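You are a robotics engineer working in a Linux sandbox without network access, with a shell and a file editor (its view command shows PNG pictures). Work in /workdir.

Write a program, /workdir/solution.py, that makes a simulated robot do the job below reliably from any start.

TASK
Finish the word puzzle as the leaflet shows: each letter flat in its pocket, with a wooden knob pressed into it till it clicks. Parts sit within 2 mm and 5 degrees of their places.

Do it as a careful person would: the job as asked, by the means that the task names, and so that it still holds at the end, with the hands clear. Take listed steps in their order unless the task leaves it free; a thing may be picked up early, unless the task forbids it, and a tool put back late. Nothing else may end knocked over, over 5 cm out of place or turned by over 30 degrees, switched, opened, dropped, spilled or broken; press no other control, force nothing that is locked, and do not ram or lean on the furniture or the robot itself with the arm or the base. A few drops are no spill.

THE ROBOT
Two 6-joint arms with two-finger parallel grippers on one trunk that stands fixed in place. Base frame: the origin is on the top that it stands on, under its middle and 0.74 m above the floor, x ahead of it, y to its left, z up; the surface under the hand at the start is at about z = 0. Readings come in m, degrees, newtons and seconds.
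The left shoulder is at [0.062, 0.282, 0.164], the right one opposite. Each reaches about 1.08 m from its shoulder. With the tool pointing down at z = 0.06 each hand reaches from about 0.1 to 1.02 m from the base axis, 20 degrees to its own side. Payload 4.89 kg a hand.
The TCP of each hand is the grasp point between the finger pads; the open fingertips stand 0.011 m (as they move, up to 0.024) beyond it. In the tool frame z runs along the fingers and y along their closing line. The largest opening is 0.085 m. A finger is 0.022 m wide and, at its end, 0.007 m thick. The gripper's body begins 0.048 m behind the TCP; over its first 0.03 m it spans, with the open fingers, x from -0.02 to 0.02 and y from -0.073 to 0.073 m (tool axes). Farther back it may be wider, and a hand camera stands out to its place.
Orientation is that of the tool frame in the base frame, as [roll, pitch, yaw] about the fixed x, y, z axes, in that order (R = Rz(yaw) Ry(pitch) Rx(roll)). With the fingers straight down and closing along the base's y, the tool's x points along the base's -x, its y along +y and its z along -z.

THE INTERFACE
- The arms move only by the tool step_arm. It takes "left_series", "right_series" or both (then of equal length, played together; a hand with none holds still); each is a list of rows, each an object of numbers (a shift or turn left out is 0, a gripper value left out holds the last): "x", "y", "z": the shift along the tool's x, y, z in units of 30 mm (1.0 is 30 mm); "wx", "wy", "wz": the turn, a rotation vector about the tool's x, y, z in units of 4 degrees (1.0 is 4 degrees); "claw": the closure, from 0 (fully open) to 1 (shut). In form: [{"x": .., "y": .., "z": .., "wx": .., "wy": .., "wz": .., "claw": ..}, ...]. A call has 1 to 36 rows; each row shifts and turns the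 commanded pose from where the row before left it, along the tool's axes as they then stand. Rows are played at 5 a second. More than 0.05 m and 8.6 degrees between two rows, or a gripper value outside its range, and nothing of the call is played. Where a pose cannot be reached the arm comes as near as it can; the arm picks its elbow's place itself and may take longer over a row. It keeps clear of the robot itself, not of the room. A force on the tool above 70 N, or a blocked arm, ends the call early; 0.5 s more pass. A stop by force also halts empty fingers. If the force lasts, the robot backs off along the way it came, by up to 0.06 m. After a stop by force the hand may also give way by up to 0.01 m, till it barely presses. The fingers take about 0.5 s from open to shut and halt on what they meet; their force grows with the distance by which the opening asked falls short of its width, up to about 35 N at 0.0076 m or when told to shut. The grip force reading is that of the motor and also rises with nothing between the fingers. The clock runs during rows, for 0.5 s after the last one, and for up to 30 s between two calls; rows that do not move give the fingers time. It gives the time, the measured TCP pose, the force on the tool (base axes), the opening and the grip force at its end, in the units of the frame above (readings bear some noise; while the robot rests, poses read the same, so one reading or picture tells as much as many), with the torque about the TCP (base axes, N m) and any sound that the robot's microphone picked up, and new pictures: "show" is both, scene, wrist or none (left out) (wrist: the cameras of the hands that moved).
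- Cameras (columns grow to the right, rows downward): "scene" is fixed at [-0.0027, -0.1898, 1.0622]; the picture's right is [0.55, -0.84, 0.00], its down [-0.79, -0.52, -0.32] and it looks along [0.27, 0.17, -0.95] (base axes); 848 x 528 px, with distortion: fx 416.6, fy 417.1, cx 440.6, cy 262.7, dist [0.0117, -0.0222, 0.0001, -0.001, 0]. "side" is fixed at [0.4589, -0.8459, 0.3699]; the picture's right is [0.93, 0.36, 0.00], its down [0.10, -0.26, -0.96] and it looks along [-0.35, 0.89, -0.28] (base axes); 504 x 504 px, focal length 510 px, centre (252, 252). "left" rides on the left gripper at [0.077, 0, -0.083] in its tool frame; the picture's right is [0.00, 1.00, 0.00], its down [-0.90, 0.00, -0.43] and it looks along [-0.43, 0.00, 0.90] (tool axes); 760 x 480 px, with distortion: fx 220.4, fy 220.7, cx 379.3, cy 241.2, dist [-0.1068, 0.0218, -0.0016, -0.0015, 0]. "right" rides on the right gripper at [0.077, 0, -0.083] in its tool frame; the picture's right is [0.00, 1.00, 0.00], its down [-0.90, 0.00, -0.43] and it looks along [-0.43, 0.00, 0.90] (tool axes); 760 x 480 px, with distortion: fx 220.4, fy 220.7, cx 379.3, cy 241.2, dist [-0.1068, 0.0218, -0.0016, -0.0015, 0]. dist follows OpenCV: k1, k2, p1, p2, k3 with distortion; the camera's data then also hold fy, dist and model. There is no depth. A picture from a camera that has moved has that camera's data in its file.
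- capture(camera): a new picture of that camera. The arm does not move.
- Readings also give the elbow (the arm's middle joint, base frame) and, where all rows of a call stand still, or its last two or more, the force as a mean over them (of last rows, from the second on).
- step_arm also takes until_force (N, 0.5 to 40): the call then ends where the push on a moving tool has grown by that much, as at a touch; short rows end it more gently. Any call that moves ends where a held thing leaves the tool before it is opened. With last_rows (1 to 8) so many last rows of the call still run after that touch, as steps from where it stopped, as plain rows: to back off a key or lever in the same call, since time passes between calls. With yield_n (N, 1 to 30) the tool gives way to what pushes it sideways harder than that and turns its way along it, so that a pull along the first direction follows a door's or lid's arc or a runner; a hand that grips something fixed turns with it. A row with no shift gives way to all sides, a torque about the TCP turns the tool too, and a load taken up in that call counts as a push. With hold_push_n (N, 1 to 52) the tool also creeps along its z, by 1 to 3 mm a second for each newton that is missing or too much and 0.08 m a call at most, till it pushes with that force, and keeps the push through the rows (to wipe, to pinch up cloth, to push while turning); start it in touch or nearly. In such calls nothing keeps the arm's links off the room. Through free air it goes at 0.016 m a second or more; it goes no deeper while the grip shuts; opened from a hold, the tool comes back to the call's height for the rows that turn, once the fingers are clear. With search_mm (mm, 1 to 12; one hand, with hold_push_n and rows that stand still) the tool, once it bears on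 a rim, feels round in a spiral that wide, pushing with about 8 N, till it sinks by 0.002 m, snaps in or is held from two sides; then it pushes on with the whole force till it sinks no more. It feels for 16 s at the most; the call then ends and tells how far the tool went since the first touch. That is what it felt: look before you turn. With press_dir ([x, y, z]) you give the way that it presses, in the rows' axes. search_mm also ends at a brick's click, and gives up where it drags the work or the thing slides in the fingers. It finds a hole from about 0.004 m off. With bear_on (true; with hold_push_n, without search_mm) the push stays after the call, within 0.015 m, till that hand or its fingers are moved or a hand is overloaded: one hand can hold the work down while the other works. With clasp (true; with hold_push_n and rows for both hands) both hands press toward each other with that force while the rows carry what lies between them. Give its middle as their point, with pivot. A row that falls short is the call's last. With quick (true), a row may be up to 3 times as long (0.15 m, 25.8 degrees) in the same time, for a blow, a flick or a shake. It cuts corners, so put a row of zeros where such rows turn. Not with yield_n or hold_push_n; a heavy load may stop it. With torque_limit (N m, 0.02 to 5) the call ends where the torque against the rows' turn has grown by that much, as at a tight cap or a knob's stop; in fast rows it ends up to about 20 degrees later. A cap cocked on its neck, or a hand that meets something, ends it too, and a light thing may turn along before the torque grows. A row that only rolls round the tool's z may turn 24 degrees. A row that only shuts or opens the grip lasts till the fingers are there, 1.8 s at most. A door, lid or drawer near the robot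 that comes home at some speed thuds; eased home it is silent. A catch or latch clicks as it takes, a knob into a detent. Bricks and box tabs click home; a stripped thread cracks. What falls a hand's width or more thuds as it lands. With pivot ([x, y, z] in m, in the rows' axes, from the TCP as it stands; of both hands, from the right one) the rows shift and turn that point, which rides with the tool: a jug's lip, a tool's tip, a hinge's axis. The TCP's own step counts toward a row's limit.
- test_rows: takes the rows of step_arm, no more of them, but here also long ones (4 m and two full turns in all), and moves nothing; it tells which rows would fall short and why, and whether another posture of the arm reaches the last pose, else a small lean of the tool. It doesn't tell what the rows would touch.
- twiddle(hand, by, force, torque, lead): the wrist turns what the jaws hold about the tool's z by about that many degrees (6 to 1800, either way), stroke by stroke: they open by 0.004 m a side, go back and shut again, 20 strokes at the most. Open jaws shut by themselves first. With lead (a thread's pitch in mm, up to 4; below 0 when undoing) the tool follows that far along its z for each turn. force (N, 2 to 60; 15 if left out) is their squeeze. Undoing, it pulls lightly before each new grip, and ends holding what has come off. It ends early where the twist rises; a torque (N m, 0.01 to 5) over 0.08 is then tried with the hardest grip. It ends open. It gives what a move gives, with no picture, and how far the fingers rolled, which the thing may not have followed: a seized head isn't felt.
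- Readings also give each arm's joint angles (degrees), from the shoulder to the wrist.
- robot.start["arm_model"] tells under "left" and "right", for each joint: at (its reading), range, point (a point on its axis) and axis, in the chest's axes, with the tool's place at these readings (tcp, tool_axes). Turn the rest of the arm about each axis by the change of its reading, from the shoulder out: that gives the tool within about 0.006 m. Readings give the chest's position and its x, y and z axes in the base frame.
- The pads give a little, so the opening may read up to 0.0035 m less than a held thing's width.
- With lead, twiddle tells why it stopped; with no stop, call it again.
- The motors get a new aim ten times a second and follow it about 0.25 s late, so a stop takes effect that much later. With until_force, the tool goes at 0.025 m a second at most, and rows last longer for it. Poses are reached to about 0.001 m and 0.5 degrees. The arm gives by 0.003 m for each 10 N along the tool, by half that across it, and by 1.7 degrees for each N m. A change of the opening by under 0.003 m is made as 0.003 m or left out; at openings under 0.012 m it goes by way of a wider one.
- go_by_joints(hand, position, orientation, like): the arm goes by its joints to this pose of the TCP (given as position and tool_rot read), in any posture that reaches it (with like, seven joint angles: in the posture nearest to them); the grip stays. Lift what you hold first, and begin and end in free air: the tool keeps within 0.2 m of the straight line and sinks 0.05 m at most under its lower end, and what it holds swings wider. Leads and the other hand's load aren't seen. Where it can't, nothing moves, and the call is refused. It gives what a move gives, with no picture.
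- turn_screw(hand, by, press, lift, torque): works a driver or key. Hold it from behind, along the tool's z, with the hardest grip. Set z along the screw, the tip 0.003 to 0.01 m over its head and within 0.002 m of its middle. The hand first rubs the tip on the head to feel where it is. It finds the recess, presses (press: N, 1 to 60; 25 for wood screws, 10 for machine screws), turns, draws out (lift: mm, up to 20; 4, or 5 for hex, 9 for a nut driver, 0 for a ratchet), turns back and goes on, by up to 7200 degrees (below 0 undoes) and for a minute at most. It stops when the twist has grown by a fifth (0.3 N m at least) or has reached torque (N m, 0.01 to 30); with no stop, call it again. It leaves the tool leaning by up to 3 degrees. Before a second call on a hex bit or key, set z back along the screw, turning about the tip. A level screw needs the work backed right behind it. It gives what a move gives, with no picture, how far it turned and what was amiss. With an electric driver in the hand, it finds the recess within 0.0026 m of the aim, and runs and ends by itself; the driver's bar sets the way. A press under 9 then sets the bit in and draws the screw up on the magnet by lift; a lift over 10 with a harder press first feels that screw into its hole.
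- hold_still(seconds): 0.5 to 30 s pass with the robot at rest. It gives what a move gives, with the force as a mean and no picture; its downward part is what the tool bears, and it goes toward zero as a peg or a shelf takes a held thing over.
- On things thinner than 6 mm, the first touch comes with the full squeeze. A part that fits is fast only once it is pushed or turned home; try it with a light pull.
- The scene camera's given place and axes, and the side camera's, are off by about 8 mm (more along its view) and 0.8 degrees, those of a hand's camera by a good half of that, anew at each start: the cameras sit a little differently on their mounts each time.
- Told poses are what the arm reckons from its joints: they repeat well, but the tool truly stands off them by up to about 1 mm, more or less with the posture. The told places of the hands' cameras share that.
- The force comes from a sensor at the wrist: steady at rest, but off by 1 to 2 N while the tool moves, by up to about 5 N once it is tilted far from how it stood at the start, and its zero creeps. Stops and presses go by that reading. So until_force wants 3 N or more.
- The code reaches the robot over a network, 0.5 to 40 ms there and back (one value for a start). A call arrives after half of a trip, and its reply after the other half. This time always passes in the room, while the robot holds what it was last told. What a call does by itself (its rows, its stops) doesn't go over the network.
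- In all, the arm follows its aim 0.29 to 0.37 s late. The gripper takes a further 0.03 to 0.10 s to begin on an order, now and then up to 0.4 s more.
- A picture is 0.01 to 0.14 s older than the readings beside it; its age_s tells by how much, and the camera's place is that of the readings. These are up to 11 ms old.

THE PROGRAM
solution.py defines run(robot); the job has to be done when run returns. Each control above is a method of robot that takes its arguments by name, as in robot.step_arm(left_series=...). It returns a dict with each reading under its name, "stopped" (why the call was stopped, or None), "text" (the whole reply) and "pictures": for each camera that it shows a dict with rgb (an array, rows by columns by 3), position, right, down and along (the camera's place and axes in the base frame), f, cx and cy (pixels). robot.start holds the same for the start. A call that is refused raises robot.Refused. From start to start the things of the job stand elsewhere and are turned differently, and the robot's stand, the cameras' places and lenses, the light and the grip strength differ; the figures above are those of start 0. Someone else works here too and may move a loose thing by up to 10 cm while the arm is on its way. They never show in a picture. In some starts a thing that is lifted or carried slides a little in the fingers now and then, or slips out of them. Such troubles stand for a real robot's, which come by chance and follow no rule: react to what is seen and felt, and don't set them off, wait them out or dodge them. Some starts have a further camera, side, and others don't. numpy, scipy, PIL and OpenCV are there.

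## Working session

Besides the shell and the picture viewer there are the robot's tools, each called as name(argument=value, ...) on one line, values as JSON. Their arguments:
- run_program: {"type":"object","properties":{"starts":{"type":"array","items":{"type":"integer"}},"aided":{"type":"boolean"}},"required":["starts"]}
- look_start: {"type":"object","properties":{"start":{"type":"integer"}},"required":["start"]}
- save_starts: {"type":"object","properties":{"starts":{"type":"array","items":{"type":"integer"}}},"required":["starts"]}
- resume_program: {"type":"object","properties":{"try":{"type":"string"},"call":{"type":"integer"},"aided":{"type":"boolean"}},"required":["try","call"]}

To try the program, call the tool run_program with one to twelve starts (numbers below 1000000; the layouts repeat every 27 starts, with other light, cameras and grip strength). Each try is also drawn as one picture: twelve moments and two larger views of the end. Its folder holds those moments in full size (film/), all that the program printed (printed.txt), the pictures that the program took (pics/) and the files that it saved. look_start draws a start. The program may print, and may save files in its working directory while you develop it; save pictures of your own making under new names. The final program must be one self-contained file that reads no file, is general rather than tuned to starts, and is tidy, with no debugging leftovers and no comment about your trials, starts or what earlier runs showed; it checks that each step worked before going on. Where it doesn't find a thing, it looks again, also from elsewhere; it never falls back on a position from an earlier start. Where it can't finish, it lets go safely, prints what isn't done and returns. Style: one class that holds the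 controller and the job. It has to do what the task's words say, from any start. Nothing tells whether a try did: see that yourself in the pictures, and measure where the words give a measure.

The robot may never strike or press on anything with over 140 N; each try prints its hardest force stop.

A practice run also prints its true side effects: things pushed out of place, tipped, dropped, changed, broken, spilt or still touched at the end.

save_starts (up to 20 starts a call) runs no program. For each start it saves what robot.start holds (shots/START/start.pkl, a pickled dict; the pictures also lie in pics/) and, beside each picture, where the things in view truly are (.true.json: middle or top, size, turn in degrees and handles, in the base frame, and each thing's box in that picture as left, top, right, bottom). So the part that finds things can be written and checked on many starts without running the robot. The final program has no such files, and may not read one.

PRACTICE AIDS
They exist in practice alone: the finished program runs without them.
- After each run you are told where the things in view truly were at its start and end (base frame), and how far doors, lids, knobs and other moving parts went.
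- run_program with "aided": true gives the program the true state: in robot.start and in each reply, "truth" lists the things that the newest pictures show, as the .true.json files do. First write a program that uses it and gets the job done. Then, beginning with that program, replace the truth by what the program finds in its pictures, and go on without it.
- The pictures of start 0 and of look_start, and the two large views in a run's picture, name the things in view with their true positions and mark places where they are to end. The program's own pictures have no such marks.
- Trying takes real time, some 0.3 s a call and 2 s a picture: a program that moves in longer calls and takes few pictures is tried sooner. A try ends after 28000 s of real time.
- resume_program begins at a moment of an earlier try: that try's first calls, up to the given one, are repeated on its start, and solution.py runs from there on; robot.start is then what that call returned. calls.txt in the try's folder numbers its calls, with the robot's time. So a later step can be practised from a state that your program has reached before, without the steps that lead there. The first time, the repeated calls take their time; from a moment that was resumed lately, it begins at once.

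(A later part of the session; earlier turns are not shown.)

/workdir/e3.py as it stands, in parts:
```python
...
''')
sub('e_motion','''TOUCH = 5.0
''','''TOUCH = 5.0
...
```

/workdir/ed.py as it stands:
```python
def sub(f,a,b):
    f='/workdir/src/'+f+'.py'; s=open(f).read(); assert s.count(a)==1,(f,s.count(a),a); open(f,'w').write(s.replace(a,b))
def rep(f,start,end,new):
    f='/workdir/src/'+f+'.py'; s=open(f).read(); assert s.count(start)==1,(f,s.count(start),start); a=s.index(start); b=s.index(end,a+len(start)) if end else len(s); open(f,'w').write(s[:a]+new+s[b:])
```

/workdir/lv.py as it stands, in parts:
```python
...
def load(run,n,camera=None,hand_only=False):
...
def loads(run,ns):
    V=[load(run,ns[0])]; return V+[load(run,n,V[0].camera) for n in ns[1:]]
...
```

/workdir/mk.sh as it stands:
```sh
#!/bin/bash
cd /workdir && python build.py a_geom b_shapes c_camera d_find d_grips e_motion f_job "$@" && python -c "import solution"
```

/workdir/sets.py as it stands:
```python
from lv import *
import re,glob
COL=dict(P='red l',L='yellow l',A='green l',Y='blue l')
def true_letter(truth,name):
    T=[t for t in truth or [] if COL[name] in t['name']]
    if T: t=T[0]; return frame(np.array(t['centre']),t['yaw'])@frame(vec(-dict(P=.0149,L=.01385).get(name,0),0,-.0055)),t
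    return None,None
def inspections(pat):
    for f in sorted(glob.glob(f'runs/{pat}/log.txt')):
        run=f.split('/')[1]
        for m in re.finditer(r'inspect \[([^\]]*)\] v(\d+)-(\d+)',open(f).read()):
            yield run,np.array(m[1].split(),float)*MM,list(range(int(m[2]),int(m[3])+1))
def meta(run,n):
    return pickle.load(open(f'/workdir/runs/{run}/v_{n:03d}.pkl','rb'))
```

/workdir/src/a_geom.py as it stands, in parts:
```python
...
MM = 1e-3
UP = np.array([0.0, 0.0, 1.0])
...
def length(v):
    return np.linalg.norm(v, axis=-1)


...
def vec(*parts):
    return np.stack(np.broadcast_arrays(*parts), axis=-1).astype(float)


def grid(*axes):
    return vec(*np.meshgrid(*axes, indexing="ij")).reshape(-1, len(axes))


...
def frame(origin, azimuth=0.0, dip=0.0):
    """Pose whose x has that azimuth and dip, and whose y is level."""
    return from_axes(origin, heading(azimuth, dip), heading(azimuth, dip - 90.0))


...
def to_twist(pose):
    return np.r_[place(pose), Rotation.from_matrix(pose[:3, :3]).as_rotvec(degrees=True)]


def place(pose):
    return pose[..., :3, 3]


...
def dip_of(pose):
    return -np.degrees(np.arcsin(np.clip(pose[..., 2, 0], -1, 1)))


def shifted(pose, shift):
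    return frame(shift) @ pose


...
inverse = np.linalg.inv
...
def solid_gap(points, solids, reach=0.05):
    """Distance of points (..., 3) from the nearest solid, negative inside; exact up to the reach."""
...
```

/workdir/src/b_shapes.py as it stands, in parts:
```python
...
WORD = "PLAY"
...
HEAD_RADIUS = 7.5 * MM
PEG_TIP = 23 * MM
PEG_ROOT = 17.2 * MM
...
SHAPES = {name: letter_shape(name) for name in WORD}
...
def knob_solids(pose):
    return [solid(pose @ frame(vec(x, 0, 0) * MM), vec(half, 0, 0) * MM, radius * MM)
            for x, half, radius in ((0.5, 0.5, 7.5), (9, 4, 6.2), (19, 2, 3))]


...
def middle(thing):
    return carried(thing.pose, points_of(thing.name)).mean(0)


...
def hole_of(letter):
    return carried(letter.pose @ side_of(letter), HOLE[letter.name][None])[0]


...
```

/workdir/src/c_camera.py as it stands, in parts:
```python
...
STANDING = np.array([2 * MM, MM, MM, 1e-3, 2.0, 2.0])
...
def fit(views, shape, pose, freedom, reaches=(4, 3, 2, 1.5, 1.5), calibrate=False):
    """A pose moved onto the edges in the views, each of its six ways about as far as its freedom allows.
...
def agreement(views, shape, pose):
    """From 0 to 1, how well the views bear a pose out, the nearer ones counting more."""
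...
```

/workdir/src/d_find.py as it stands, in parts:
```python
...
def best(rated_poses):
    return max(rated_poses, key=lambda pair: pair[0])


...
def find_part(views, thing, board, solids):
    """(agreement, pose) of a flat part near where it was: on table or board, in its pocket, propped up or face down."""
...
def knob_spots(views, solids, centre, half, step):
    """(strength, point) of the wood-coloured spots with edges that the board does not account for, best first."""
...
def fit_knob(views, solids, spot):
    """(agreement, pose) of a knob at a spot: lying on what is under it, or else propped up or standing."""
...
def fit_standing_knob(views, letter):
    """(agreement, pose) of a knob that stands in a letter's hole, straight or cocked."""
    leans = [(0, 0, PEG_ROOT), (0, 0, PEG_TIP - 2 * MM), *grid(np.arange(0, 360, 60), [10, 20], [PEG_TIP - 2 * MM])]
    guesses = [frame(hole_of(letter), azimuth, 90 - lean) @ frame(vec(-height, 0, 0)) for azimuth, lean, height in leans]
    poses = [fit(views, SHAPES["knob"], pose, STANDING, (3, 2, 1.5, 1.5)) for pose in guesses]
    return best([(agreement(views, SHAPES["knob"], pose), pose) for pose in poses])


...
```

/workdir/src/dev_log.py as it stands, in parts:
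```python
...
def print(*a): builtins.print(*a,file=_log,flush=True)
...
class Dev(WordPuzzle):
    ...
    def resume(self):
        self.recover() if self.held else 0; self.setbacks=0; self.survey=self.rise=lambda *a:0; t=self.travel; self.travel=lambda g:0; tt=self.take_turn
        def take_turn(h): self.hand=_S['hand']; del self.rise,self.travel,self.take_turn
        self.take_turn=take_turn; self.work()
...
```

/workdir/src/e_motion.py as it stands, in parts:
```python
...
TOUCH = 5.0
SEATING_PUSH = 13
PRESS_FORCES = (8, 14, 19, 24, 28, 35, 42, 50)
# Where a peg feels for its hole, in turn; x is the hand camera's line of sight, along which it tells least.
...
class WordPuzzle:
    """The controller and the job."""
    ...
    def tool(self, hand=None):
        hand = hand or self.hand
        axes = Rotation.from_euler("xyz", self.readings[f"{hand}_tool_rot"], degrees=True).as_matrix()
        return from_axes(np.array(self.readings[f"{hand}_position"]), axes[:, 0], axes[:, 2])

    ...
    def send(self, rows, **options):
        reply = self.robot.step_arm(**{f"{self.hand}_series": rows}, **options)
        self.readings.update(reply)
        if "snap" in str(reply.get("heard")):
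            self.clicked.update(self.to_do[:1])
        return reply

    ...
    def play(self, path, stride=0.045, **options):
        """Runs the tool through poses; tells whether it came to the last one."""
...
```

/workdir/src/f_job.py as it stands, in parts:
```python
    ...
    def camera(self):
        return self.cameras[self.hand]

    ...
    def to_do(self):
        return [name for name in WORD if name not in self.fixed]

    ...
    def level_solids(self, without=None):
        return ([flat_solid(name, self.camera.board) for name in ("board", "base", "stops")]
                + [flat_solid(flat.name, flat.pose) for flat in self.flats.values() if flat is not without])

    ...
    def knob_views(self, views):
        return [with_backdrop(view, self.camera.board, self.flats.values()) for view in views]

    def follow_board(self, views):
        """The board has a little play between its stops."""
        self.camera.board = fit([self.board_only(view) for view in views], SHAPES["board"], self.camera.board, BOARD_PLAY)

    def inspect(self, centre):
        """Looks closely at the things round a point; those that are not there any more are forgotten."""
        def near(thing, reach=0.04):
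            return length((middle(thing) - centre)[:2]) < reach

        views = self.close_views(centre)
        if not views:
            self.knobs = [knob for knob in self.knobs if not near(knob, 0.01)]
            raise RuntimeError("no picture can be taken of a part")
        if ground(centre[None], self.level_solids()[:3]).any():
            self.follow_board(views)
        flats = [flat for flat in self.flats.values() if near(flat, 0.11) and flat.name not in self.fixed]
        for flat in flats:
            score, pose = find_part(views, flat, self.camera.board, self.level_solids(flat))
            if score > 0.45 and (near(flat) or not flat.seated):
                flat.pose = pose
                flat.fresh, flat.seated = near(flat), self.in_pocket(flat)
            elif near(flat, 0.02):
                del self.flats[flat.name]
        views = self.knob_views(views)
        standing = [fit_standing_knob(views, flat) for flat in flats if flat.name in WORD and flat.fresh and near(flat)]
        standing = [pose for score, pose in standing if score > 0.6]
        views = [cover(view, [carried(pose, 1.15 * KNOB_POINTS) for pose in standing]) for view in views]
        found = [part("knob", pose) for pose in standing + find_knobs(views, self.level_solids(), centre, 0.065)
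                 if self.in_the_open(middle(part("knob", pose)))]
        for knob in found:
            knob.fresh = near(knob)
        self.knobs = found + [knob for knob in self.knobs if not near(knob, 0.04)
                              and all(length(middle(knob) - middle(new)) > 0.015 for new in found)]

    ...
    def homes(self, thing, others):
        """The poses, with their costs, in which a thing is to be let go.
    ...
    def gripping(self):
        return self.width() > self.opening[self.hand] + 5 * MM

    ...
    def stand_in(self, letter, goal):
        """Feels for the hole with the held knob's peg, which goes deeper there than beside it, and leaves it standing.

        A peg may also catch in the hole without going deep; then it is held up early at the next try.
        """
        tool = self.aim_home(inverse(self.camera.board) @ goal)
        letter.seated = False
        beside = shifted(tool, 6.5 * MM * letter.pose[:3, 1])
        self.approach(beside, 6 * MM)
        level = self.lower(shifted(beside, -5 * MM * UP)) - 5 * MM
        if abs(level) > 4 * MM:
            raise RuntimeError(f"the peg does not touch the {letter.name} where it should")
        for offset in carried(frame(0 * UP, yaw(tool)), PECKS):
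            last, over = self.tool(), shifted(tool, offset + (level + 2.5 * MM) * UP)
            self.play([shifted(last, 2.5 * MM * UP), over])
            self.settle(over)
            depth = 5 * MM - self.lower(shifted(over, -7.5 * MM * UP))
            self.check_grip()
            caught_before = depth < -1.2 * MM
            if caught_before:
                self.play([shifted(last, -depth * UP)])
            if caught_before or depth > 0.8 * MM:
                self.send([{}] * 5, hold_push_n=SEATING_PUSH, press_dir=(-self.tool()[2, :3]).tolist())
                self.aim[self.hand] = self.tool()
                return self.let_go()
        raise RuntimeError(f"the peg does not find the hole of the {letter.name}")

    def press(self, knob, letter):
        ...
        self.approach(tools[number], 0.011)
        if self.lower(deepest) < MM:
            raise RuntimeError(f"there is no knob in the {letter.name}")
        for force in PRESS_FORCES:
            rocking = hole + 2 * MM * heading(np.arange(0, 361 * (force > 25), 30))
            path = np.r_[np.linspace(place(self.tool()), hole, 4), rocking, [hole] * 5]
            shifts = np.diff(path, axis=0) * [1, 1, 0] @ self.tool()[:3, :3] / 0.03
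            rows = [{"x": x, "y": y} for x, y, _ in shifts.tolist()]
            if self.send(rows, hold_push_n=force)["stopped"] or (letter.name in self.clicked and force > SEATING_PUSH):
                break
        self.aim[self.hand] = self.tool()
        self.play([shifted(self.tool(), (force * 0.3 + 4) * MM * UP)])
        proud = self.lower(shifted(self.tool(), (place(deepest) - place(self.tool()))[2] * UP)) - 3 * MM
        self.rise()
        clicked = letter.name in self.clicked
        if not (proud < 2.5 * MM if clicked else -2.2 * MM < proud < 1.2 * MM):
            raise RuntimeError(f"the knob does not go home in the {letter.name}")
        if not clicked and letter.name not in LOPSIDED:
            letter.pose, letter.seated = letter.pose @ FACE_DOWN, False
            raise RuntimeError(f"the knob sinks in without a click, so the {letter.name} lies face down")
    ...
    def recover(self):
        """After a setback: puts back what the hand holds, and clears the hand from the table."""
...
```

resume_program(try="041_start173", call=545)

```text
start 173: the program ran to its end; ended at 918 s after 53 calls; force stops 0; side effects: none; picture: runs/047_start173/film.png
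truly, at the start (base frame, m): red letter middle [0.098, 0.017, 0.006], turned 162.0 degrees; yellow letter middle [0.091, 0.29, 0.006], turned -153.0 degrees; green letter middle [0.078, 0.177, 0.006], turned -80.0 degrees; blue letter middle [0.218, -0.138, 0.006], turned 26.0 degrees; wooden knob middle [0.29, 0.033, 0.006], turned -145.0 degrees; wooden knob middle [0.118, 0.283, 0.017], turned 35.0 degrees; wooden knob middle [0.305, 0.23, 0.006], turned 127.0 degrees; wooden knob middle [0.098, 0.211, 0.006], turned -90.0 degrees; leaflet middle [0.561, 0.087, 0.133], turned -100.0 degrees; knob block middle [0.335, 0.11, 0.009], turned -90.0 degrees; white supply box middle [0.3, 0.61, 0.028], turned -87.0 degrees; brown supply box middle [0.57, 0.63, 0.05], turned -85.0 degrees; puzzle board middle [0.215, 0.11, 0.006], turned -90.0 degrees
truly, at the end (base frame, m): red letter middle [0.215, 0.208, 0.011], turned -91.0 degrees; yellow letter middle [0.216, 0.145, 0.011], turned -90.0 degrees; green letter middle [0.216, 0.078, 0.011], turned -91.0 degrees; blue letter middle [0.217, 0.014, 0.011], turned -89.0 degrees; wooden knob middle [0.23, 0.078, 0.024], turned 28.0 degrees; wooden knob middle [0.208, 0.159, 0.024], turned -12.0 degrees; wooden knob middle [0.209, 0.223, 0.024], turned 1.0 degrees; wooden knob middle [0.219, 0.037, 0.018], turned -134.0 degrees; puzzle board middle [0.216, 0.11, 0.006], turned -90.0 degrees; knob block middle [0.335, 0.11, 0.009], turned -90.0 degrees; leaflet middle [0.561, 0.087, 0.133], turned -100.0 degrees; brown supply box middle [0.31, -0.39, 0.028], turned -94.0 degrees
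done PLA t 917.7 pics 121
```

```bash
cd /workdir && cut -c1-170 runs/047_start173/log.txt | awk '/lower short/{print prev" | "$3; next} /send until/{prev=$0; next} {print}' | head -34
```

```text
 <look 0.87> <look 0.86>    in hand v120 w14.4 [ 0.1  0.4 -0.   0.   0.   1. ] knob(216.7,13.7,88.7 y35.5 d89.0) 
    board [-0.1  0.  -0.1] az-45 lean-25 [226.5   4.   55.5]
    send until_force=5.0 | touch |  [233.4   3.2  55.5] w14.4 [-0.9  1.2  2.3] | 5.0
    send until_force=5.0 | touch |  [226.    4.1  55.1] w14.4 [-0.6  1.1  1.8] | 4.6
    send until_force=5.0 | touch |  [225.7   5.3  55.4] w14.4 [-0.8  1.1  1.6] | 4.9
    send until_force=5.0 | touch |  [227.4   2.7  55.3] w14.4 [-1.2  1.4  1.7] | 4.8
    send until_force=5.0 | touch |  [227.1   5.7  55.3] w14.4 [-1.1  1.5  1.9] | 4.8
    send until_force=5.0 | touch |  [225.    3.4  55.2] w14.4 [-1.2  1.5  2.1] | 4.7
    send until_force=5.0 | touch |  [228.4   4.3  55.3] w14.4 [-1.2  1.3  1.8] | 4.8
    send until_force=5.0 | touch |  [226.1   2.5  55.1] w14.4 [-1.2  1.5  1.9] | 4.6
    send until_force=5.0 | touch |  [225.3   6.7  54.3] w14.4 [-2.2 -0.7  8.7] | 3.8
    send hold_push_n=13 |  |  [225.8   6.6  53.5] w14.4 [-2.9 -0.4 10.6]
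```

```bash
cd /workdir && cat > x24.py <<'EOF'
def experiment(c):
    letter=c.flats[c.to_do[0]]; letter.seated=True
    goals,_=c.homes(c.held.thing,[])
    g=min(goals,key=lambda g:length(to_twist(inverse(g@inverse(c.held.pose))@c.tool())[3:]))
    low=c.lower; st=dict(n=0,done=False)
    def lower(goal):
        r=low(goal); st['n']+=1
        if st['n']>1 and r<4.2e-3 and not st['done']: st['done']=True; print('HIDDEN'); return 4.5e-3
        return r
    c.lower=lower
    try: c.stand_in(letter,g)
    except RuntimeError as e: print(e); c.recover()
    del c.lower
    c.resume()
EOF
python xp.py 041_start173 119 x24.py
```

```text
resume at call 545
```

resume_program(try="041_start173", call=545)

```text
start 173: the program ran to its end; ended at 1385 s after 328 calls; force stops 0; side effects: none; picture: runs/048_start173/film.png
truly, at the start (base frame, m): red letter middle [0.098, 0.017, 0.006], turned 162.0 degrees; yellow letter middle [0.091, 0.29, 0.006], turned -153.0 degrees; green letter middle [0.078, 0.177, 0.006], turned -80.0 degrees; blue letter middle [0.218, -0.138, 0.006], turned 26.0 degrees; wooden knob middle [0.29, 0.033, 0.006], turned -145.0 degrees; wooden knob middle [0.118, 0.283, 0.017], turned 35.0 degrees; wooden knob middle [0.305, 0.23, 0.006], turned 127.0 degrees; wooden knob middle [0.098, 0.211, 0.006], turned -90.0 degrees; leaflet middle [0.561, 0.087, 0.133], turned -100.0 degrees; knob block middle [0.335, 0.11, 0.009], turned -90.0 degrees; white supply box middle [0.3, 0.61, 0.028], turned -87.0 degrees; brown supply box middle [0.57, 0.63, 0.05], turned -85.0 degrees; puzzle board middle [0.215, 0.11, 0.006], turned -90.0 degrees
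truly, at the end (base frame, m): red letter middle [0.215, 0.208, 0.011], turned -91.0 degrees; yellow letter middle [0.216, 0.145, 0.011], turned -90.0 degrees; green letter middle [0.216, 0.078, 0.011], turned -91.0 degrees; blue letter middle [0.217, 0.014, 0.011], turned -90.0 degrees; wooden knob middle [0.23, 0.077, 0.024], turned 28.0 degrees; wooden knob middle [0.208, 0.159, 0.024], turned -11.0 degrees; wooden knob middle [0.209, 0.223, 0.024], turned 1.0 degrees; wooden knob middle [0.217, 0.014, 0.024], turned 150.0 degrees; puzzle board middle [0.216, 0.11, 0.006], turned -90.0 degrees; knob block middle [0.335, 0.11, 0.009], turned -90.0 degrees; leaflet middle [0.561, 0.087, 0.133], turned -100.0 degrees
done PLAY t 1385.1 pics 190
```

```bash
cd /workdir && cut -c1-150 runs/048_start173/log.txt | awk '/lower short/{print prev" | "$3" "$4; prev=""; next} /send until/{prev=$0; next} {print}' | grep -v "^    Y(.*seated" | head -110
```

```text
 <look 0.87> <look 0.86>    in hand v120 w14.4 [ 0.1  0.4 -0.   0.   0.   1. ] knob(216.7,13.7,88.7 y35.5 d89.0) 
    board [-0.1  0.  -0.1] az-45 lean-32 [227.3   3.   53. ]
    send until_force=5.0 | touch |  [233.8   2.8  54. ] w14.4 [-1.1  1.3  2.5] | 6.0 lower
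    send until_force=5.0 | touch |  [227.2   3.   52.9] w14.4 [-0.8  1.1  1.2] | 3.9 lower
HIDDEN
    send until_force=5.0 | touch |  [226.    4.2  53.1] w14.4 [-2.1 -0.1  8.1] | 4.1 lower
    send hold_push_n=13 |  |  [226.5   4.   52.2] w14.4 [-3.   0.  10.8]
inspect [222.1  13.8  10.5] v121-123 t880.5
    knob(212.3,31.2,17.9 y-53.4 d-22.0)  
take right knob(212.3,31.2,17.9 y-53.4 d-22.0) az127 lean0 w12.0 open24.0 cost4.7 v124
 | lower short
    holds w11.2 [ 0.5 -0.   0.2  0.2  0.3 -0. ]
    send until_force=5.0 | touch |  [359.5 -78.1  26.8] w11.2 [-0.5  0.9  1.3] | 10.2 set_down
inspect [349.8 -60.7  13. ] v125-127 t919.9
    knob(353.7,-52.3,7.9 y-68.1 d7.0)  
take right knob(353.7,-52.3,7.9 y-68.1 d7.0) az-68 lean52 w15.0 open27.0 cost3.1 v128
 | lower short
    holds w14.4 [-0.5  0.   0.1  0.1  0.  -0.2]
 <look 0.92> <look 0.89>    in hand v129 w14.4 [ 1.  -0.4  0.   0.  -0.3 -0.9] knob(217.8,12.6,88.4 y-44.0 d89.2) 
    board [-0.8  0.3  0. ] az31 lean-31 [231.2  22.4  53.2]
    send until_force=5.0 | touch |  [237.6  23.2  53.6] w14.4 [-0.8 -0.4  3.4] | 5.4 stand_in
    send until_force=5.0 | touch |  [231.1  22.   52.1] w14.4 [-1.8 -1.8  9.9] | 3.5 stand_in
    send hold_push_n=13 |  |  [231.3  22.3  51.7] w14.4 [-2.1 -1.3 10.3]
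inspect [222.7  13.7  10.5] v130-132 t971.5
    knob(223.7,22.0,36.4 y-121.9 d62.9)  
    knob(230.4,21.7,23.8 y-152.2 d11.9)  
press Y
 | -0.1 press
Setback at the Y: there is no knob in the Y.
inspect [221.8  18.9  29.3] v133-135 t992.1
    knob(225.6,16.6,33.9 y-175.3 d72.2)  
press Y
 | -0.0 press
Setback at the Y: there is no knob in the Y.
inspect [223.2  16.4  26.3] v136-138 t1011.3
    knob(224.0,20.9,35.0 y-128.2 d68.0)  
press Y
 | 0.5 press
Setback at the Y: there is no knob in the Y.
inspect [222.1  18.5  27.5] v139-141 t1032.6
    knob(223.1,21.4,35.3 y-122.9 d65.4)  
press Y
 | 0.1 press
Setback at the Y: there is no knob in the Y.
inspect [221.3  18.6  28. ] v142-144 t1053.1
    knob(223.7,20.5,33.6 y-134.9 d69.3)  
press Y
 | 0.2 press
Setback at the Y: there is no knob in the Y.
inspect [221.7  18.5  26.1] v145-147 t1075.1
    knob(222.9,22.0,36.6 y-119.8 d65.1)  
press Y
 | -0.6 press
Setback at the Y: there is no knob in the Y.
inspect [221.2  19.1  29.3] v148-150 t1096.6
    knob(223.7,21.2,34.6 y-128.9 d64.2)  
    knob(229.2,20.0,23.6 y162.2 d10.3)  
press Y
 | -0.6 press
Setback at the Y: there is no knob in the Y.
inspect [221.5  18.5  27.4] v151-153 t1117.7
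    knob(226.5,15.8,36.9 y177.4 d65.4)  
press Y
 | 0.2 press
Setback at the Y: there is no knob in the Y.
inspect [223.2  16.   29.6] v154-156 t1137.1
    knob(224.2,19.8,35.3 y-136.7 d69.1)  
press Y
 | 0.3 press
Setback at the Y: there is no knob in the Y.
inspect [222.1  17.8  27.8] v157-159 t1156.4
    knob(223.5,21.9,36.6 y-123.1 d63.4)  
    knob(229.7,19.8,23.7 y153.3 d7.4)  
press Y
 | -0.1 press
Setback at the Y: there is no knob in the Y.
inspect [221.5  18.9  29.4] v160-162 t1178.3
    knob(224.0,21.0,34.2 y-127.4 d66.0)  
press Y
 | -0.8 press
Setback at the Y: there is no knob in the Y.
inspect [222.   18.4  26.9] v163-165 t1200.4
    knob(223.5,21.5,33.9 y-123.2 d65.9)  
press Y
 | 0.1 press
Setback at the Y: there is no knob in the Y.
inspect [221.8  18.8  26.6] v166-168 t1222.7
    knob(223.2,22.0,34.1 y-120.9 d65.2)  
press Y
 | -0.2 press
Setback at the Y: there is no knob in the Y.
inspect [221.5  19.1  26.8] v169-171 t1241.4
    knob(222.7,22.7,35.0 y-109.6 d64.3)  
press Y
 | -0.1 press
Setback at the Y: there is no knob in the Y.
inspect [221.5  19.4  27.8] v172-174 t1260.1
    knob(231.0,21.0,23.6 y-151.8 d11.4)  
inspect [361.1  76.7  13.9] v175-177 t1269.8
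    knob(231.0,21.0,23.6 y-151.8 d11.4)  
take right knob(231.0,21.0,23.6 y-151.8 d11.4) az28 lean0 w15.0 open27.0 cost1.1 v178
 | lower short
    holds w14.8 [-0.   0.  -0.7  0.1 -0.2  0.1]
    send until_force=5.0 | touch |  [ 269.9 -119.9   28.3] w14.8 [0.  0.7 1.2] | 4.2 set_down
inspect [ 260.6 -119.9    6.2] v179-181 t1303.8
    knob(269.4,-119.3,8.0 y177.1 d6.8)  
take right knob(269.4,-119.3,8.0 y177.1 d6.8) az177 lean45 w15.0 open27.0 cost4.3 v182
 | lower short
    holds w14.4 [ 0.  -0.  -0.   0.1  0.1 -0.1]
 <look 0.96> <look 0.91>    in hand v183 w14.4 [ 1.1  0.2  0.  -0.  -0.3  0.3] knob(217.4,15.4,88.1 y44.6 d89.4) 
```

```bash
cd /workdir && sed -n 30,157p src/d_find.py; python lv.py 048_start173 130 131 132 139 140 141 142 143 222,18,20,45
```

```text
                return pose
            camera.correction = np.eye(4)
    return None


def afloat(points, solids):
    """From 0 to 1, how far a thing with these points is from resting on the table or on flat things."""
    sunk = (ground(points, solids, 2 * MM) - points[:, 2]).max()
    return ramp(max(solid_gap(points, solids + [TABLE]).min(), sunk), 2 * MM, 7 * MM)


def find_part(views, thing, board, solids):
    """(agreement, pose) of a flat part near where it was: on table or board, in its pocket, propped up or face down."""
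    shape, floor, side = SHAPES[thing.name], middle(thing) * [1, 1, 0], side_of(thing)
    sides = (FACE_UP, FACE_DOWN) if thing.name in LOPSIDED else (side,)
    by_board = thing.name in WORD and outline_gap(SHAPES["base"], carried(inverse(board), floor[None]))[0] < 0.05

    def rated(pose, doubt=0.0):
        return agreement(views, shape, pose) - doubt - afloat(carried(pose, points_of(thing.name)), solids), pose

    found = [rated(fit(views, shape, frame(place(thing.pose) * [1, 1, 0], yaw(thing.pose @ side)) @ side, FLAT))]
    if by_board:
        found.append(rated(fit(views, shape, board @ POCKET[thing.name] @ side, NEAR_FLAT)))
    if best(found)[0] < 0.8:
        found += [rated(find_flat(views, shape, floor + level * UP, 0.13, 2.5 * MM, side=side)[1], 0.03)
                  for level in (0.0, BOARD_TOP)[:1 + by_board] for side in sides]
    if thing.name in WORD:
        found += [rated(fit(views, shape, pose, ASKEW, (6, 5, 4, 3, 2, 1.5)), 0.06) for _, pose in found]
    return best(found)


def knob_spots(views, solids, centre, half, step):
    """(strength, point) of the wood-coloured spots with edges that the board does not account for, best first."""
    def measure(view, pixels):
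        like, field = (sample(layer, pixels) for layer in layers(view, "wood"))
        blur = np.maximum(step * view.focal[0] / length(points - place(eye_pose(view))), 1)
        apart = np.abs(sample(view.backdrop, pixels)) > 2.5 * blur
        edged = ramp(length(saturated_slope(field, step, 30.0)), 0.25, 0.75) * cv2.GaussianBlur(like, (0, 0), 1.0)
        return np.dstack([edged * apart, apart])

    points = plane(centre * [1, 1, 0], half, step)
    points[..., 2] = cv2.GaussianBlur(ground(points, solids, -2 * MM), (0, 0), 4 * MM / step) + 7 * MM
    edged, apart = cv2.split(cv2.GaussianBlur(evidence(views, measure, points), (0, 0), 5.5 * MM / step))
    strength = edged / (apart + 0.2)
    return [(strength[cell], points[cell]) for cell in peaks(strength, 9 * MM / step, 0.22, 10)]


def fit_knob(views, solids, spot):
    """(agreement, pose) of a knob at a spot: lying on what is under it, or else propped up or standing."""
    shape = SHAPES["knob"]

    def rated(pose, doubt=0.0):
        return agreement(views, shape, pose) - doubt - 0.5 * afloat(carried(pose, KNOB_POINTS), solids), pose

    def lying(pose, reaches):
        return fit(views, shape, rested(pose, solids), RESTING, reaches)

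    def slid(pose):
        return [rated(lying(lying(pose @ frame(vec(slide * MM, 0, 0)), (2, 2)), (1.5, 1.5))) for slide in (-6, -3, 0, 3, 6)]

    guesses = [lying(frame(spot - 7 * MM * heading(angle), angle), (6, 4, 3)) for angle in range(0, 360, 30)]
    guesses.sort(key=lambda pose: -rated(pose)[0])
    found = [result for pose in guesses[:3] for result in slid(pose)]
    if 0.45 < best(found)[0] < 0.95:
        found += [result for turn in (168, 180, 192)
                  for result in slid(best(found)[1] @ frame(vec(7 * MM, 0, 0), turn) @ frame(vec(-7 * MM, 0, 0)))]
    found += [rated(fit(views, shape, pose, LOOSE), 0.06) for pose in guesses[:3]]
    floor = spot * [1, 1, 0] + ground(spot[None], solids) * UP
    found += [rated(fit(views, shape, frame(floor + height * UP, 0, dip), LOOSE), 0.1)
              for height, dip in ((5 * MM, -90), (19 * MM, 90))]
    return best(found)


def same_knob(pose, other):
    return solid_gap(carried(pose, vec([0, 7, 14], 0, 0) * MM), knob_solids(other)).min() < 0


def fit_standing_knob(views, letter):
    """(agreement, pose) of a knob that stands in a letter's hole, straight or cocked."""
    leans = [(0, 0, PEG_ROOT), (0, 0, PEG_TIP - 2 * MM), *grid(np.arange(0, 360, 60), [10, 20], [PEG_TIP - 2 * MM])]
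    guesses = [frame(hole_of(letter), azimuth, 90 - lean) @ frame(vec(-height, 0, 0)) for azimuth, lean, height in leans]
    poses = [fit(views, SHAPES["knob"], pose, STANDING, (3, 2, 1.5, 1.5)) for pose in guesses]
    return best([(agreement(views, SHAPES["knob"], pose), pose) for pose in poses])


def find_knobs(views, solids, centre, half):
    """Poses of the knobs within a half size of a point."""
    found = [fit_knob(views, solids, spot) for _, spot in knob_spots(views, solids, centre, half, 1.2 * MM)[:5]]
    poses = []
    for score, pose in sorted(found, key=lambda pair: -pair[0]):
        doubt = 0.25 * ramp(length((place(pose) - centre)[:2]), 0.045, 0.08)
        if score - doubt > 0.62 and not any(same_knob(pose, other) for other in poses):
            poses.append(pose)
    return poses


def find_tall(views, bands, centre, angles, count):
    """(score, pose) of tall things, known by level bands (height, outlines) in which all views show the same edges."""
    step, scores = 4 * MM, 0.0
    for height, loops in bands:
        points = plane(centre + height * UP, (0.55, 0.8), step)
        pixels = [project(view, points) for view in views]
        shown = np.array([sample(view.open, at) for view, at in zip(views, pixels)])
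        slopes = shown[..., None] * [saturated_slope(sample(view.light, at), step, 6.0) for view, at in zip(views, pixels)]
        shared = (dot(slopes.sum(0), slopes.sum(0)) - dot(slopes, slopes).sum(0)) / (shown.sum(0) ** 2 - shown.sum(0) + 2)
        stencils = [stencil(loops, angle, step) for angle in angles]
        scores = scores + np.array([cv2.filter2D(np.float32(shared), -1, band / band.sum() / len(bands),
                                                 borderType=cv2.BORDER_CONSTANT) for band in stencils])
    return [(scores[:, i, j].max(), frame(points[i, j] * [1, 1, 0], angles[scores[:, i, j].argmax()]))
            for i, j in peaks(scores.max(0), 0.2 / step, 0.0, count)]


def rectangle(half_x, half_y, x=0.0):
    return vec(x + half_x * np.array([1, -1, -1, 1]), half_y * np.array([1, 1, -1, -1]), 0)


def find_furniture(views, board):
    """Solids round the leaflet, which leans back behind the board, and the supply boxes to either side."""
    centre, slope = place(board) + [0.1, 0, 0], np.tan(np.radians(LEAFLET_SLOPE))
    bands = [(z, [rectangle(2.5 * MM, LEAFLET_HALF[1], z / slope)]) for z in np.arange(0.015, 0.25, 0.02)]
    solids = [solid(foot @ frame(0 * UP, 0, -LEAFLET_SLOPE) @ frame(LEAFLET_HALF * [1, 0, -1]), LEAFLET_HALF + [0, 0.015, 0],
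                    5 * MM) for _, foot in find_tall(views, bands, centre, np.arange(-36, 37, 2), 1)]
    for half in BOX_HALVES:
        rim = [rectangle(*half[:2] + 3 * MM), rectangle(*half[:2] - 3 * MM)]
        solids += [solid(shifted(foot, half[2] * UP), half, 8 * MM)
                   for score, foot in find_tall(views, [(2 * half[2], rim)], centre, np.arange(0, 180, 3), 6)
                   if score > 0.12 and abs(place(foot)[1] - centre[1]) > 0.38]
    return solids
```

View /workdir/v/a.png

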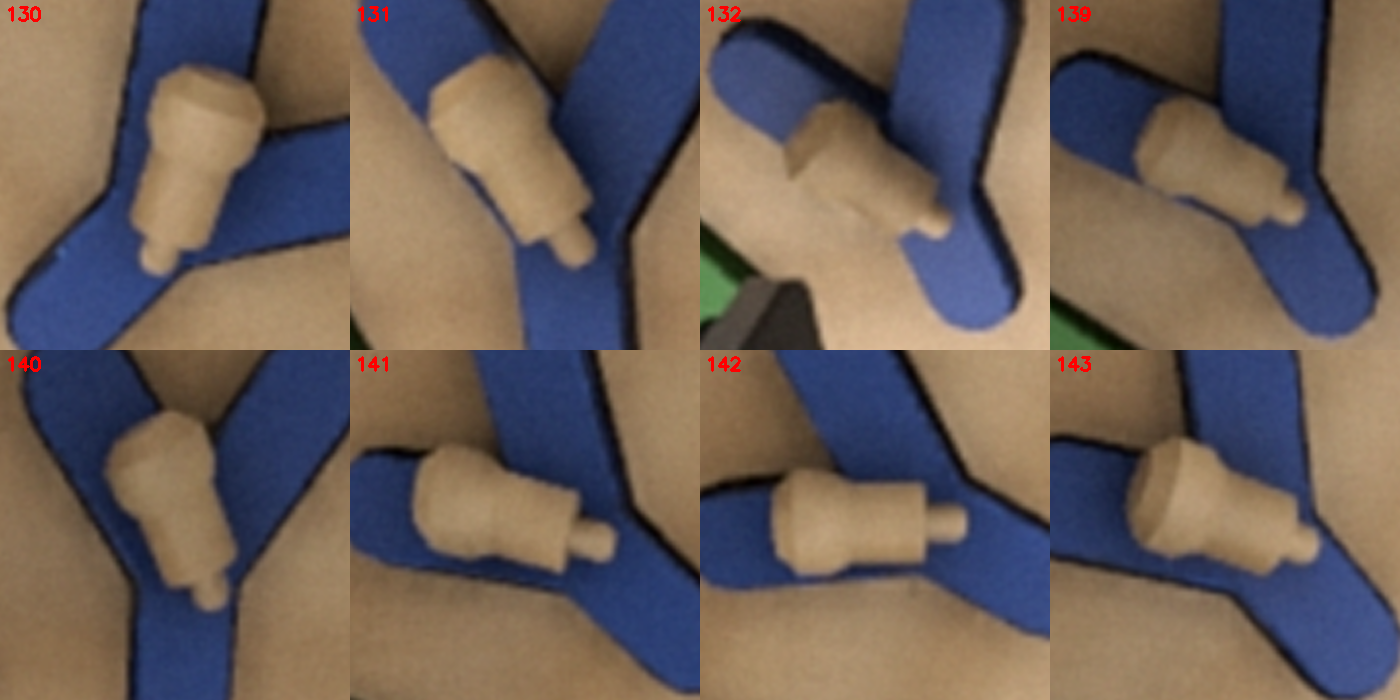

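```bash
cd /workdir && cat > u65.py <<'EOF'
from sets import *
import sys
C=[]
for f in sorted(glob.glob('runs/0[2-4]*/log.txt')):
    run=f[5:-8]
    if run<'023': continue
    L=open(f).read().split('\n'); ins=None
    for i,l in enumerate(L):
        m=re.match(r'inspect \[([^\]]*)\] v(\d+)-(\d+)',l)
        if m: ins=m
        if l.startswith('press ') and ins:
            res=next(x for x in L[i+1:]+['Setback end'] if x.startswith(('PRESSED','Setback')))
            C.append((run,np.array(ins[1].split(),float)*MM,list(range(int(ins[2]),int(ins[3])+1)),l[6],res[:50])); ins=None
part_,of=int(sys.argv[1]),2
out=[]
for run,c,ns,name,res in C[part_::of]:
    try: V=loads(run,ns); d=meta(run,ns[-1]+1) if False else V[0].d
    except Exception as e: continue
    w=WordPuzzle.__new__(WordPuzzle)
    for k in ('cameras','flats','knobs','fixed','furniture','hand'): setattr(w,k,d[k])
    w.cameras[w.hand]=V[0].camera
    w.follow_board(V)
    if name not in w.flats: continue
    fl=w.flats[name]; s,p=find_part(V,fl,w.camera.board,w.level_solids(fl)); fl.pose=p
    K=w.knob_views(V); s,p=fit_standing_knob(K,fl)
    ly=(0,None)
    if s<.85 or 'no knob' in res:
        F=[fit_knob(K,w.level_solids(),sp) for _,sp in knob_spots(K,w.level_solids(),c,.03,1.2*MM)[:3]]
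        F=[f for f in F if dip_of(f[1])<45]
        if F: ly=best(F)
    out.append((run,ns[0],name,res,s,dip_of(p),ly[0],None if ly[1] is None else (place(ly[1])-hole_of(fl))*1e3))
pickle.dump(out,open(f'/tmp/st{part_}.pkl','wb'))
EOF
time (OMP_NUM_THREADS=1 python u65.py 0 & OMP_NUM_THREADS=1 python u65.py 1; wait); python - <<'EOF'
import pickle,numpy as np
np.set_printoptions(precision=1,suppress=True)
O=sorted(pickle.load(open('/tmp/st0.pkl','rb'))+pickle.load(open('/tmp/st1.pkl','rb')),key=lambda o:o[4]-o[6])
print(len(O),np.percentile([o[4] for o in O if 'PRESSED' in o[3]],[0,1,5,25,50]))
for o in O[:45]: print(o[0],o[1],o[2],o[3][:45],'%.2f d%.0f lying %.2f'%o[4:7],o[7])
print([(o[0],o[1],round(o[4],2)) for o in O[45:] if 'PRESSED' not in o[3]])
EOF
```

```text
321 [0.6 0.7 0.8 0.8 0.9]
048_start173 145 Y Setback at the Y: there is no knob in the Y. 0.68 d65 lying 0.99 [13.4  7.   7.7]
048_start173 163 Y Setback at the Y: there is no knob in the Y. 0.68 d66 lying 0.99 [13.9  7.3  6.9]
048_start173 130 Y Setback at the Y: there is no knob in the Y. 0.65 d63 lying 0.96 [13.5  7.3  7.7]
048_start173 139 Y Setback at the Y: there is no knob in the Y. 0.69 d65 lying 1.00 [14.   7.3  6.7]
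048_start173 166 Y Setback at the Y: there is no knob in the Y. 0.68 d65 lying 0.98 [14.4  7.   6.7]
048_start173 169 Y Setback at the Y: there is no knob in the Y. 0.68 d64 lying 0.97 [14.8  6.4  7. ]
048_start173 148 Y Setback at the Y: there is no knob in the Y. 0.68 d64 lying 0.97 [13.   6.7  7.3]
048_start173 157 Y Setback at the Y: there is no knob in the Y. 0.67 d63 lying 0.96 [13.6  7.2  6.7]
048_start173 142 Y Setback at the Y: there is no knob in the Y. 0.72 d69 lying 1.00 [13.4  7.   7.3]
048_start173 136 Y Setback at the Y: there is no knob in the Y. 0.74 d68 lying 0.99 [13.5  6.8  7.2]
048_start173 160 Y Setback at the Y: there is no knob in the Y. 0.75 d66 lying 0.99 [13.4  6.7  7.5]
048_start173 154 Y Setback at the Y: there is no knob in the Y. 0.75 d69 lying 0.98 [14.   7.1  6.8]
048_start173 133 Y Setback at the Y: there is no knob in the Y. 0.76 d72 lying 0.98 [14.   7.1  6.7]
048_start173 151 Y Setback at the Y: there is no knob in the Y. 0.77 d65 lying 0.96 [13.3  7.1  7.4]
040_start108 82 A PRESSED A True 536.7 0.81 d82 lying 0.65 [-0.3 -0.1 17.7]
040_start165 30 P PRESSED P True 206.8 0.83 d85 lying 0.64 [-0.1  1.9  7.1]
041_start175 64 A PRESSED A True 469.1 0.80 d82 lying 0.58 [9.2 6.4 8.4]
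041_start178 31 P PRESSED P True 229.9 0.82 d82 lying 0.59 [3.8 6.6 8. ]
040_start108 98 Y PRESSED Y True 658.8 0.84 d85 lying 0.61 [-2.8 -1.5  7.2]
040_start164 44 L PRESSED L True 308.0 0.76 d86 lying 0.53 [ 0.3  2.1 16.5]
025_start113 28 P PRESSED P True 202.9 0.80 d86 lying 0.56 [-3.4 13.1  7.6]
030_start126 83 A PRESSED A True 591.0 0.84 d86 lying 0.58 [-1.3  0.3 18.2]
030_start126 46 P PRESSED P True 311.4 0.80 d87 lying 0.54 [0.5 8.3 6.1]
023_start46 44 L PRESSED L True 338.6 0.63 d80 lying 0.37 [-0.7 -0.6 14.5]
030_start131 32 P PRESSED P True 226.3 0.81 d86 lying 0.55 [-6.2  9.7  6.1]
025_start118 70 A PRESSED A True 502.6 0.80 d81 lying 0.51 [18.4  2.6  6.3]
038_start148 32 P PRESSED P True 239.2 0.81 d84 lying 0.52 [-0.2 -0.6 18.1]
040_start164 60 A PRESSED A True 438.7 0.80 d81 lying 0.51 [17.1  1.7  7.6]
040_start167 48 L PRESSED L True 341.0 0.80 d82 lying 0.51 [-0.3 -0.6  4.9]
040_start167 101 P PRESSED P True 704.5 0.81 d86 lying 0.51 [-0.3  0.2 12.1]
038_start144 44 L PRESSED L True 339.3 0.68 d87 lying 0.38 [-1.8  1.7  6.6]
025_start113 71 A PRESSED A True 527.4 0.83 d83 lying 0.52 [17.7  0.9  7.8]
027_start10 100 A PRESSED A True 664.9 0.84 d79 lying 0.53 [-0.   0.7 16.1]
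038_start148 76 A PRESSED A True 514.5 0.79 d81 lying 0.48 [15.6  2.7  5.9]
025_start118 52 L PRESSED L True 365.5 0.75 d88 lying 0.44 [-1.9  0.1  7.2]
041_start171 52 L PRESSED L True 366.9 0.71 d86 lying 0.39 [-4.1  1.4  8.2]
030_start129 63 A PRESSED A True 465.5 0.77 d82 lying 0.44 [-0.4 -3.9  7.5]
041_start172 24 P PRESSED P True 180.3 0.79 d84 lying 0.46 [-1.8  1.3  8.8]
027_start5 56 P PRESSED P True 373.1 0.84 d87 lying 0.51 [-7.6 11.8  2.9]
023_start38 48 L PRESSED L True 345.9 0.71 d84 lying 0.37 [-3.6 -2.7  8. ]
041_start173 52 L PRESSED L True 391.9 0.83 d88 lying 0.49 [ 0.3 -0.7 11.4]
025_start116 67 A PRESSED A True 458.9 0.80 d84 lying 0.46 [ 0.1 -2.5  7.2]
023_start15 60 A PRESSED A True 443.0 0.77 d80 lying 0.43 [2.8 3.3 7.4]
038_start138 51 L PRESSED L True 375.2 0.72 d87 lying 0.38 [-0.9  1.4  6.7]
023_start39 68 A PRESSED A True 482.0 0.80 d83 lying 0.45 [19.6  1.7  4.6]
[('041_start173', 105, np.float64(0.87)), ('028_start3', 108, np.float64(0.88))]
real	3m16.188s
user	6m12.107s
sys	0m0.754s
```

```bash
cd /workdir && cat > e66.py <<'EOF'
from ed import *
rep('d_find','def fit_standing_knob','def find_knobs','''def standing_knob(views, solids, letter):
    """The pose of a knob that stands in a letter's hole, straight or cocked; None too if one lying there fits better."""
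    hole = hole_of(letter)
    leans = [(0, 0, PEG_ROOT), (0, 0, PEG_TIP - 2 * MM), *grid(np.arange(0, 360, 60), [10, 20], [PEG_TIP - 2 * MM])]
    guesses = [frame(hole, azimuth, 90 - lean) @ frame(vec(-height, 0, 0)) for azimuth, lean, height in leans]
    poses = [fit(views, SHAPES["knob"], pose, STANDING, (3, 2, 1.5, 1.5)) for pose in guesses]
    score, pose = best([(agreement(views, SHAPES["knob"], pose), pose) for pose in poses])
    if score < 0.6:
        return None
    rivals = [fit_knob(views, solids, spot) for _, spot in knob_spots(views, solids, hole, 0.025, 1.2 * MM)[:2]]
    beaten = any(better > score and dip_of(other) < 45 and solid_gap(hole + HEAD_RADIUS * UP, knob_solids(other)) < 4 * MM
                 for better, other in rivals)
    return None if beaten else pose


''')
sub('f_job','''        standing = [fit_standing_knob(views, flat) for flat in flats if flat.name in WORD and flat.fresh and near(flat)]
        standing = [pose for score, pose in standing if score > 0.6]
''','''        letters = [flat for flat in flats if flat.name in WORD and flat.fresh and near(flat)]
        standing = [standing_knob(views, self.level_solids(), letter) for letter in letters]
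        standing = [pose for pose in standing if pose is not None]
''')
EOF
python e66.py; cat > u66.py <<'EOF'
import re,glob,numpy as np
np.set_printoptions(precision=1,suppress=True,linewidth=200)
rows=[]
def nums(s): return np.array(s.split(),float)
for f in sorted(glob.glob('runs/0[2-5]*/log.txt')):
    if f[5:8]<'023': continue
    L=open(f).read().split('\n')
    for i,l in enumerate(L):
        m=re.match(r'\s+send hold_push_n=(\d+) \|.*\| (.*)\[(.*)\] w(\S+) \[(.*)\]',l)
        if not m or float(m[4])<10 or 'stand_in' not in L[i-1]: continue
        j=i
        while 'board [' not in L[j]: j-=1
        az,lean=map(float,re.search(r'az(\S+) lean(\S+)',L[j]).groups())
        T=[(nums(x[1]),nums(x[2])) for x in (re.search(r'\[(.*)\] w\S+ \[(.*)\]',y) for y in L[j+1:i]) if x]
        sh=[float(y.split()[2]) for y in L[j+1:i] if 'lower short' in y]
        k=next(k for k in range(i+1,len(L)) if L[k].startswith('inspect'))
        k2=next((q for q in range(k+1,len(L)) if not L[q].startswith('    ')),len(L)-1)
        dips=[float(x[1]) for x in (re.search(r'knob\(.* d(\S+)\)',y) for y in L[k:k2]) if x]
        res=next((x for x in L[k2+1:] if x.startswith(('PRESSED','Setback','inspect'))),'')
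        up=L[k2].startswith('press') and 'no knob' not in res
        lv=T[1][0][2]; f0=T[0][1]; c,s=np.cos(np.radians(az)),np.sin(np.radians(az)); df=nums(m[5])-f0
        clk=next((re.search(r'hold_push_n=(\d+)',y)[1] for y in L[i:i+40] if 'snap' in y),'-')
        rows.append((f[5:-8],int(m[1]),up,max(dips or [0]),5-sh[-1],lv-nums(m[3])[2],df[0]*c+df[1]*s,-df[0]*s+df[1]*c,nums(m[5])[2],float(m[4]),lean,len(sh)-1,clk))
for push in sorted({r[1] for r in rows}):
    R=[r for r in rows if r[1]==push]; A=np.array([r[3:12] for r in R if r[2]])
    print('push',push,len(R),'topples',sum(not r[2] for r in R)); print(' dip peck sink fx fy fz w lean n'); print(np.percentile(A,[5,25,50,75,95],axis=0))
    for r in R:
        if not r[2]: print(r[0],np.array(r[3:12]),r[12])
EOF
python u66.py
```

```text
Traceback (most recent call last):
  File "/workdir/u66.py", line 22, in <module>
    clk=next((re.search(r'hold_push_n=(\d+)',y)[1] for y in L[i:i+40] if 'snap' in y),'-')
  File "/workdir/u66.py", line 22, in <genexpr>
    clk=next((re.search(r'hold_push_n=(\d+)',y)[1] for y in L[i:i+40] if 'snap' in y),'-')
              ~~~~~~~~~~~~~~~~~~~~~~~~~~~~~~~~~^^^
TypeError: 'NoneType' object is not subscriptable
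```

```bash
cd /workdir && sed -i "s/if 'snap' in y),'-')/if 'snap' in y and 'hold_push' in y),'-')/" u66.py && python u66.py
```

```text
Traceback (most recent call last):
  File "/workdir/u66.py", line 16, in <module>
    k=next(k for k in range(i+1,len(L)) if L[k].startswith('inspect'))
StopIteration
```

```bash
cd /workdir && sed -i "s/        k=next(k for k in range(i+1,len(L)) if L\[k\].startswith('inspect'))/        k=next((k for k in range(i+1,len(L)) if L[k].startswith('inspect')),None)\n        if k is None: continue/" u66.py && python u66.py
```

```text
push 8 228 topples 20
 dip peck sink fx fy fz w lean n
[[ 82.1   1.1   1.3  -1.7  -1.9   6.2  14.3 -45.    1. ]
 [ 84.6   1.4   1.7  -1.1  -1.1   6.6  14.4 -38.    1. ]
 [ 86.1   1.6   2.1  -0.4  -0.3   6.9  14.4 -31.    1. ]
 [ 87.4   2.1   2.8   0.8   0.4   7.2  14.5 -31.    1. ]
 [ 89.1   2.6   3.6   1.6   2.    7.5  14.9 -27.    3. ]]
023_start26 [  7.5   1.5   1.8  -1.3   0.5   7.1  14.5 -46.    1. ] -
023_start26 [-14.    1.7   1.9  -0.6   1.6   6.7  14.5 -31.    1. ] -
023_start26 [-10.3   1.4   1.2  -1.   -0.2   6.7  14.5 -29.    1. ] -
023_start49 [  9.9   2.    2.3  -1.2  -0.3   6.8  14.5 -32.    3. ] 19
025_start108 [  9.2   1.1   2.1   0.8   0.7   7.   14.4 -31.    1. ] -
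025_start108 [  0.    1.7   1.9   0.5  -1.7   7.3  14.4 -30.    1. ] -
025_start108 [  7.4   1.5   1.6  -0.8  -0.5   6.9  14.4 -32.    1. ] -
025_start108 [  0.    1.6   1.8   0.   -1.    7.3  14.4 -31.    2. ] -
025_start108 [  0.    1.5   1.6  -0.6  -0.9   7.   14.4 -38.    1. ] 19
025_start110 [  0.    1.2   1.4   1.1  -0.7   7.1  14.9 -31.    1. ] 19
025_start110 [  0.    1.4   1.5   1.3   0.5   7.   14.4 -29.    2. ] 14
025_start110 [  7.8   1.2   1.8  -0.9   0.4   6.8  14.4 -46.    1. ] 19
025_start112 [  0.4   1.3   1.8   1.    0.3   7.7  14.4 -39.    1. ] 24
030_start131 [ 45.7   1.1   1.5  -1.1   0.4   6.   14.3 -31.    1. ] 19
030_start137 [-15.4   1.    1.1  -0.6  -0.5   6.7  14.5 -38.    2. ] -
030_start142 [-11.    1.2   1.4   0.3  -0.3   7.2  14.7 -38.    1. ] -
030_start142 [ -4.6   1.5   1.7  -0.5  -0.4   6.9  14.7 -45.    1. ] 19
038_start146 [  0.    1.5   1.6  -0.8   0.    6.6  14.9 -38.    1. ] 14
038_start146 [  4.3   1.5   1.7  -1.8   0.8   6.9  14.4 -38.    1. ] -
038_start146 [  7.8   1.2   1.7  -1.5  -0.4   6.5  14.9 -28.    2. ] -
push 13 103 topples 7
 dip peck sink fx fy fz w lean n
[[ 81.2   1.1   1.9  -2.1  -2.7   8.4  14.3 -46.    1. ]
 [ 84.7   1.4   2.9  -1.4  -1.5   9.6  14.4 -38.    1. ]
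 [ 86.    1.7   3.4  -0.5  -0.7  10.2  14.4 -32.    1. ]
 [ 88.    2.2   4.1   0.9   0.5  10.7  14.5 -31.    1. ]
 [ 89.3   2.5   6.4   1.9   2.1  11.1  14.8 -26.    3. ]]
040_start110 [  6.3   1.4   2.    1.9  -1.5  10.6  14.4 -31.    1. ] -
040_start146 [  7.3   1.4   3.1   0.   -0.7  10.6  14.9 -39.    1. ] 24
040_start26 [  7.7   1.4   2.4  -0.9   0.4  10.6  14.5 -45.    1. ] -
041_start173 [  7.1   1.    1.2   0.1  -0.3  11.1  14.4 -46.    1. ] -
041_start173 [ 84.6   1.5   2.    0.   -2.1  10.8  14.8 -31.    1. ] -
041_start173 [ 38.5   0.9   2.1   0.7  -2.2  10.2  14.4 -31.    1. ] 24
048_start173 [ 62.9   1.5   1.9  -1.5  -0.3  10.3  14.4 -31.    1. ] -
```

```bash
cd /workdir && cat > e67.py <<'EOF'
from ed import *
sub('f_job','''                self.send([{}] * 5, hold_push_n=SEATING_PUSH, press_dir=(-self.tool()[2, :3]).tolist())
                self.aim[self.hand] = self.tool()
                return self.let_go()
        raise RuntimeError(f"the peg does not find the hole of the {letter.name}")
''','''                return self.wedge_in(place(tool)[2] + level - 3.2 * MM)
        raise RuntimeError(f"the peg does not find the hole of the {letter.name}")

    def wedge_in(self, height):
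        """Pushes the held knob in till the tool is down at a height where it will stand alone, eases off and lets go."""
        for force in SEATING_FORCES:
            self.send([{}] * 5, hold_push_n=force, press_dir=(-self.tool()[2, :3]).tolist())
            if place(self.tool())[2] < height or not self.gripping():
                break
        self.aim[self.hand] = self.tool()
        self.play([shifted(self.tool(), 0.6 * GIVE * force * UP)])
        self.let_go()
''')
sub('f_job','(letter.name in self.clicked and force > SEATING_PUSH)','(letter.name in self.clicked and force > SEATING_FORCES[0])')
sub('f_job','(force * 0.3 + 4) * MM * UP','(GIVE * force + 4 * MM) * UP')
sub('e_motion','SEATING_PUSH = 13\n','''# How far the arm gives for each newton along the tool.
GIVE = 0.3 * MM
SEATING_FORCES = (13, 17, 21, 25)
''')
EOF
python e67.py; cat > x25.py <<'EOF'
def experiment(c):
    letter=c.flats[c.to_do[0]]; letter.seated=True
    goals,_=c.homes(c.held.thing,[])
    g=min(goals,key=lambda g:length(to_twist(inverse(g@inverse(c.held.pose))@c.tool())[3:]))
    lg=c.let_go
    def let_go():
        print('before release',place(c.tool())*1e3,c.readings['right_wrist_force'],c.readings.get('right_mean force')); lg()
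    c.let_go=let_go
    try: c.stand_in(letter,g)
    except RuntimeError as e: print(e); c.recover()
    c.inspect(middle(letter))
EOF
python xp.py 048_start173 129 x25.py
```

```text
resume at call 603
```

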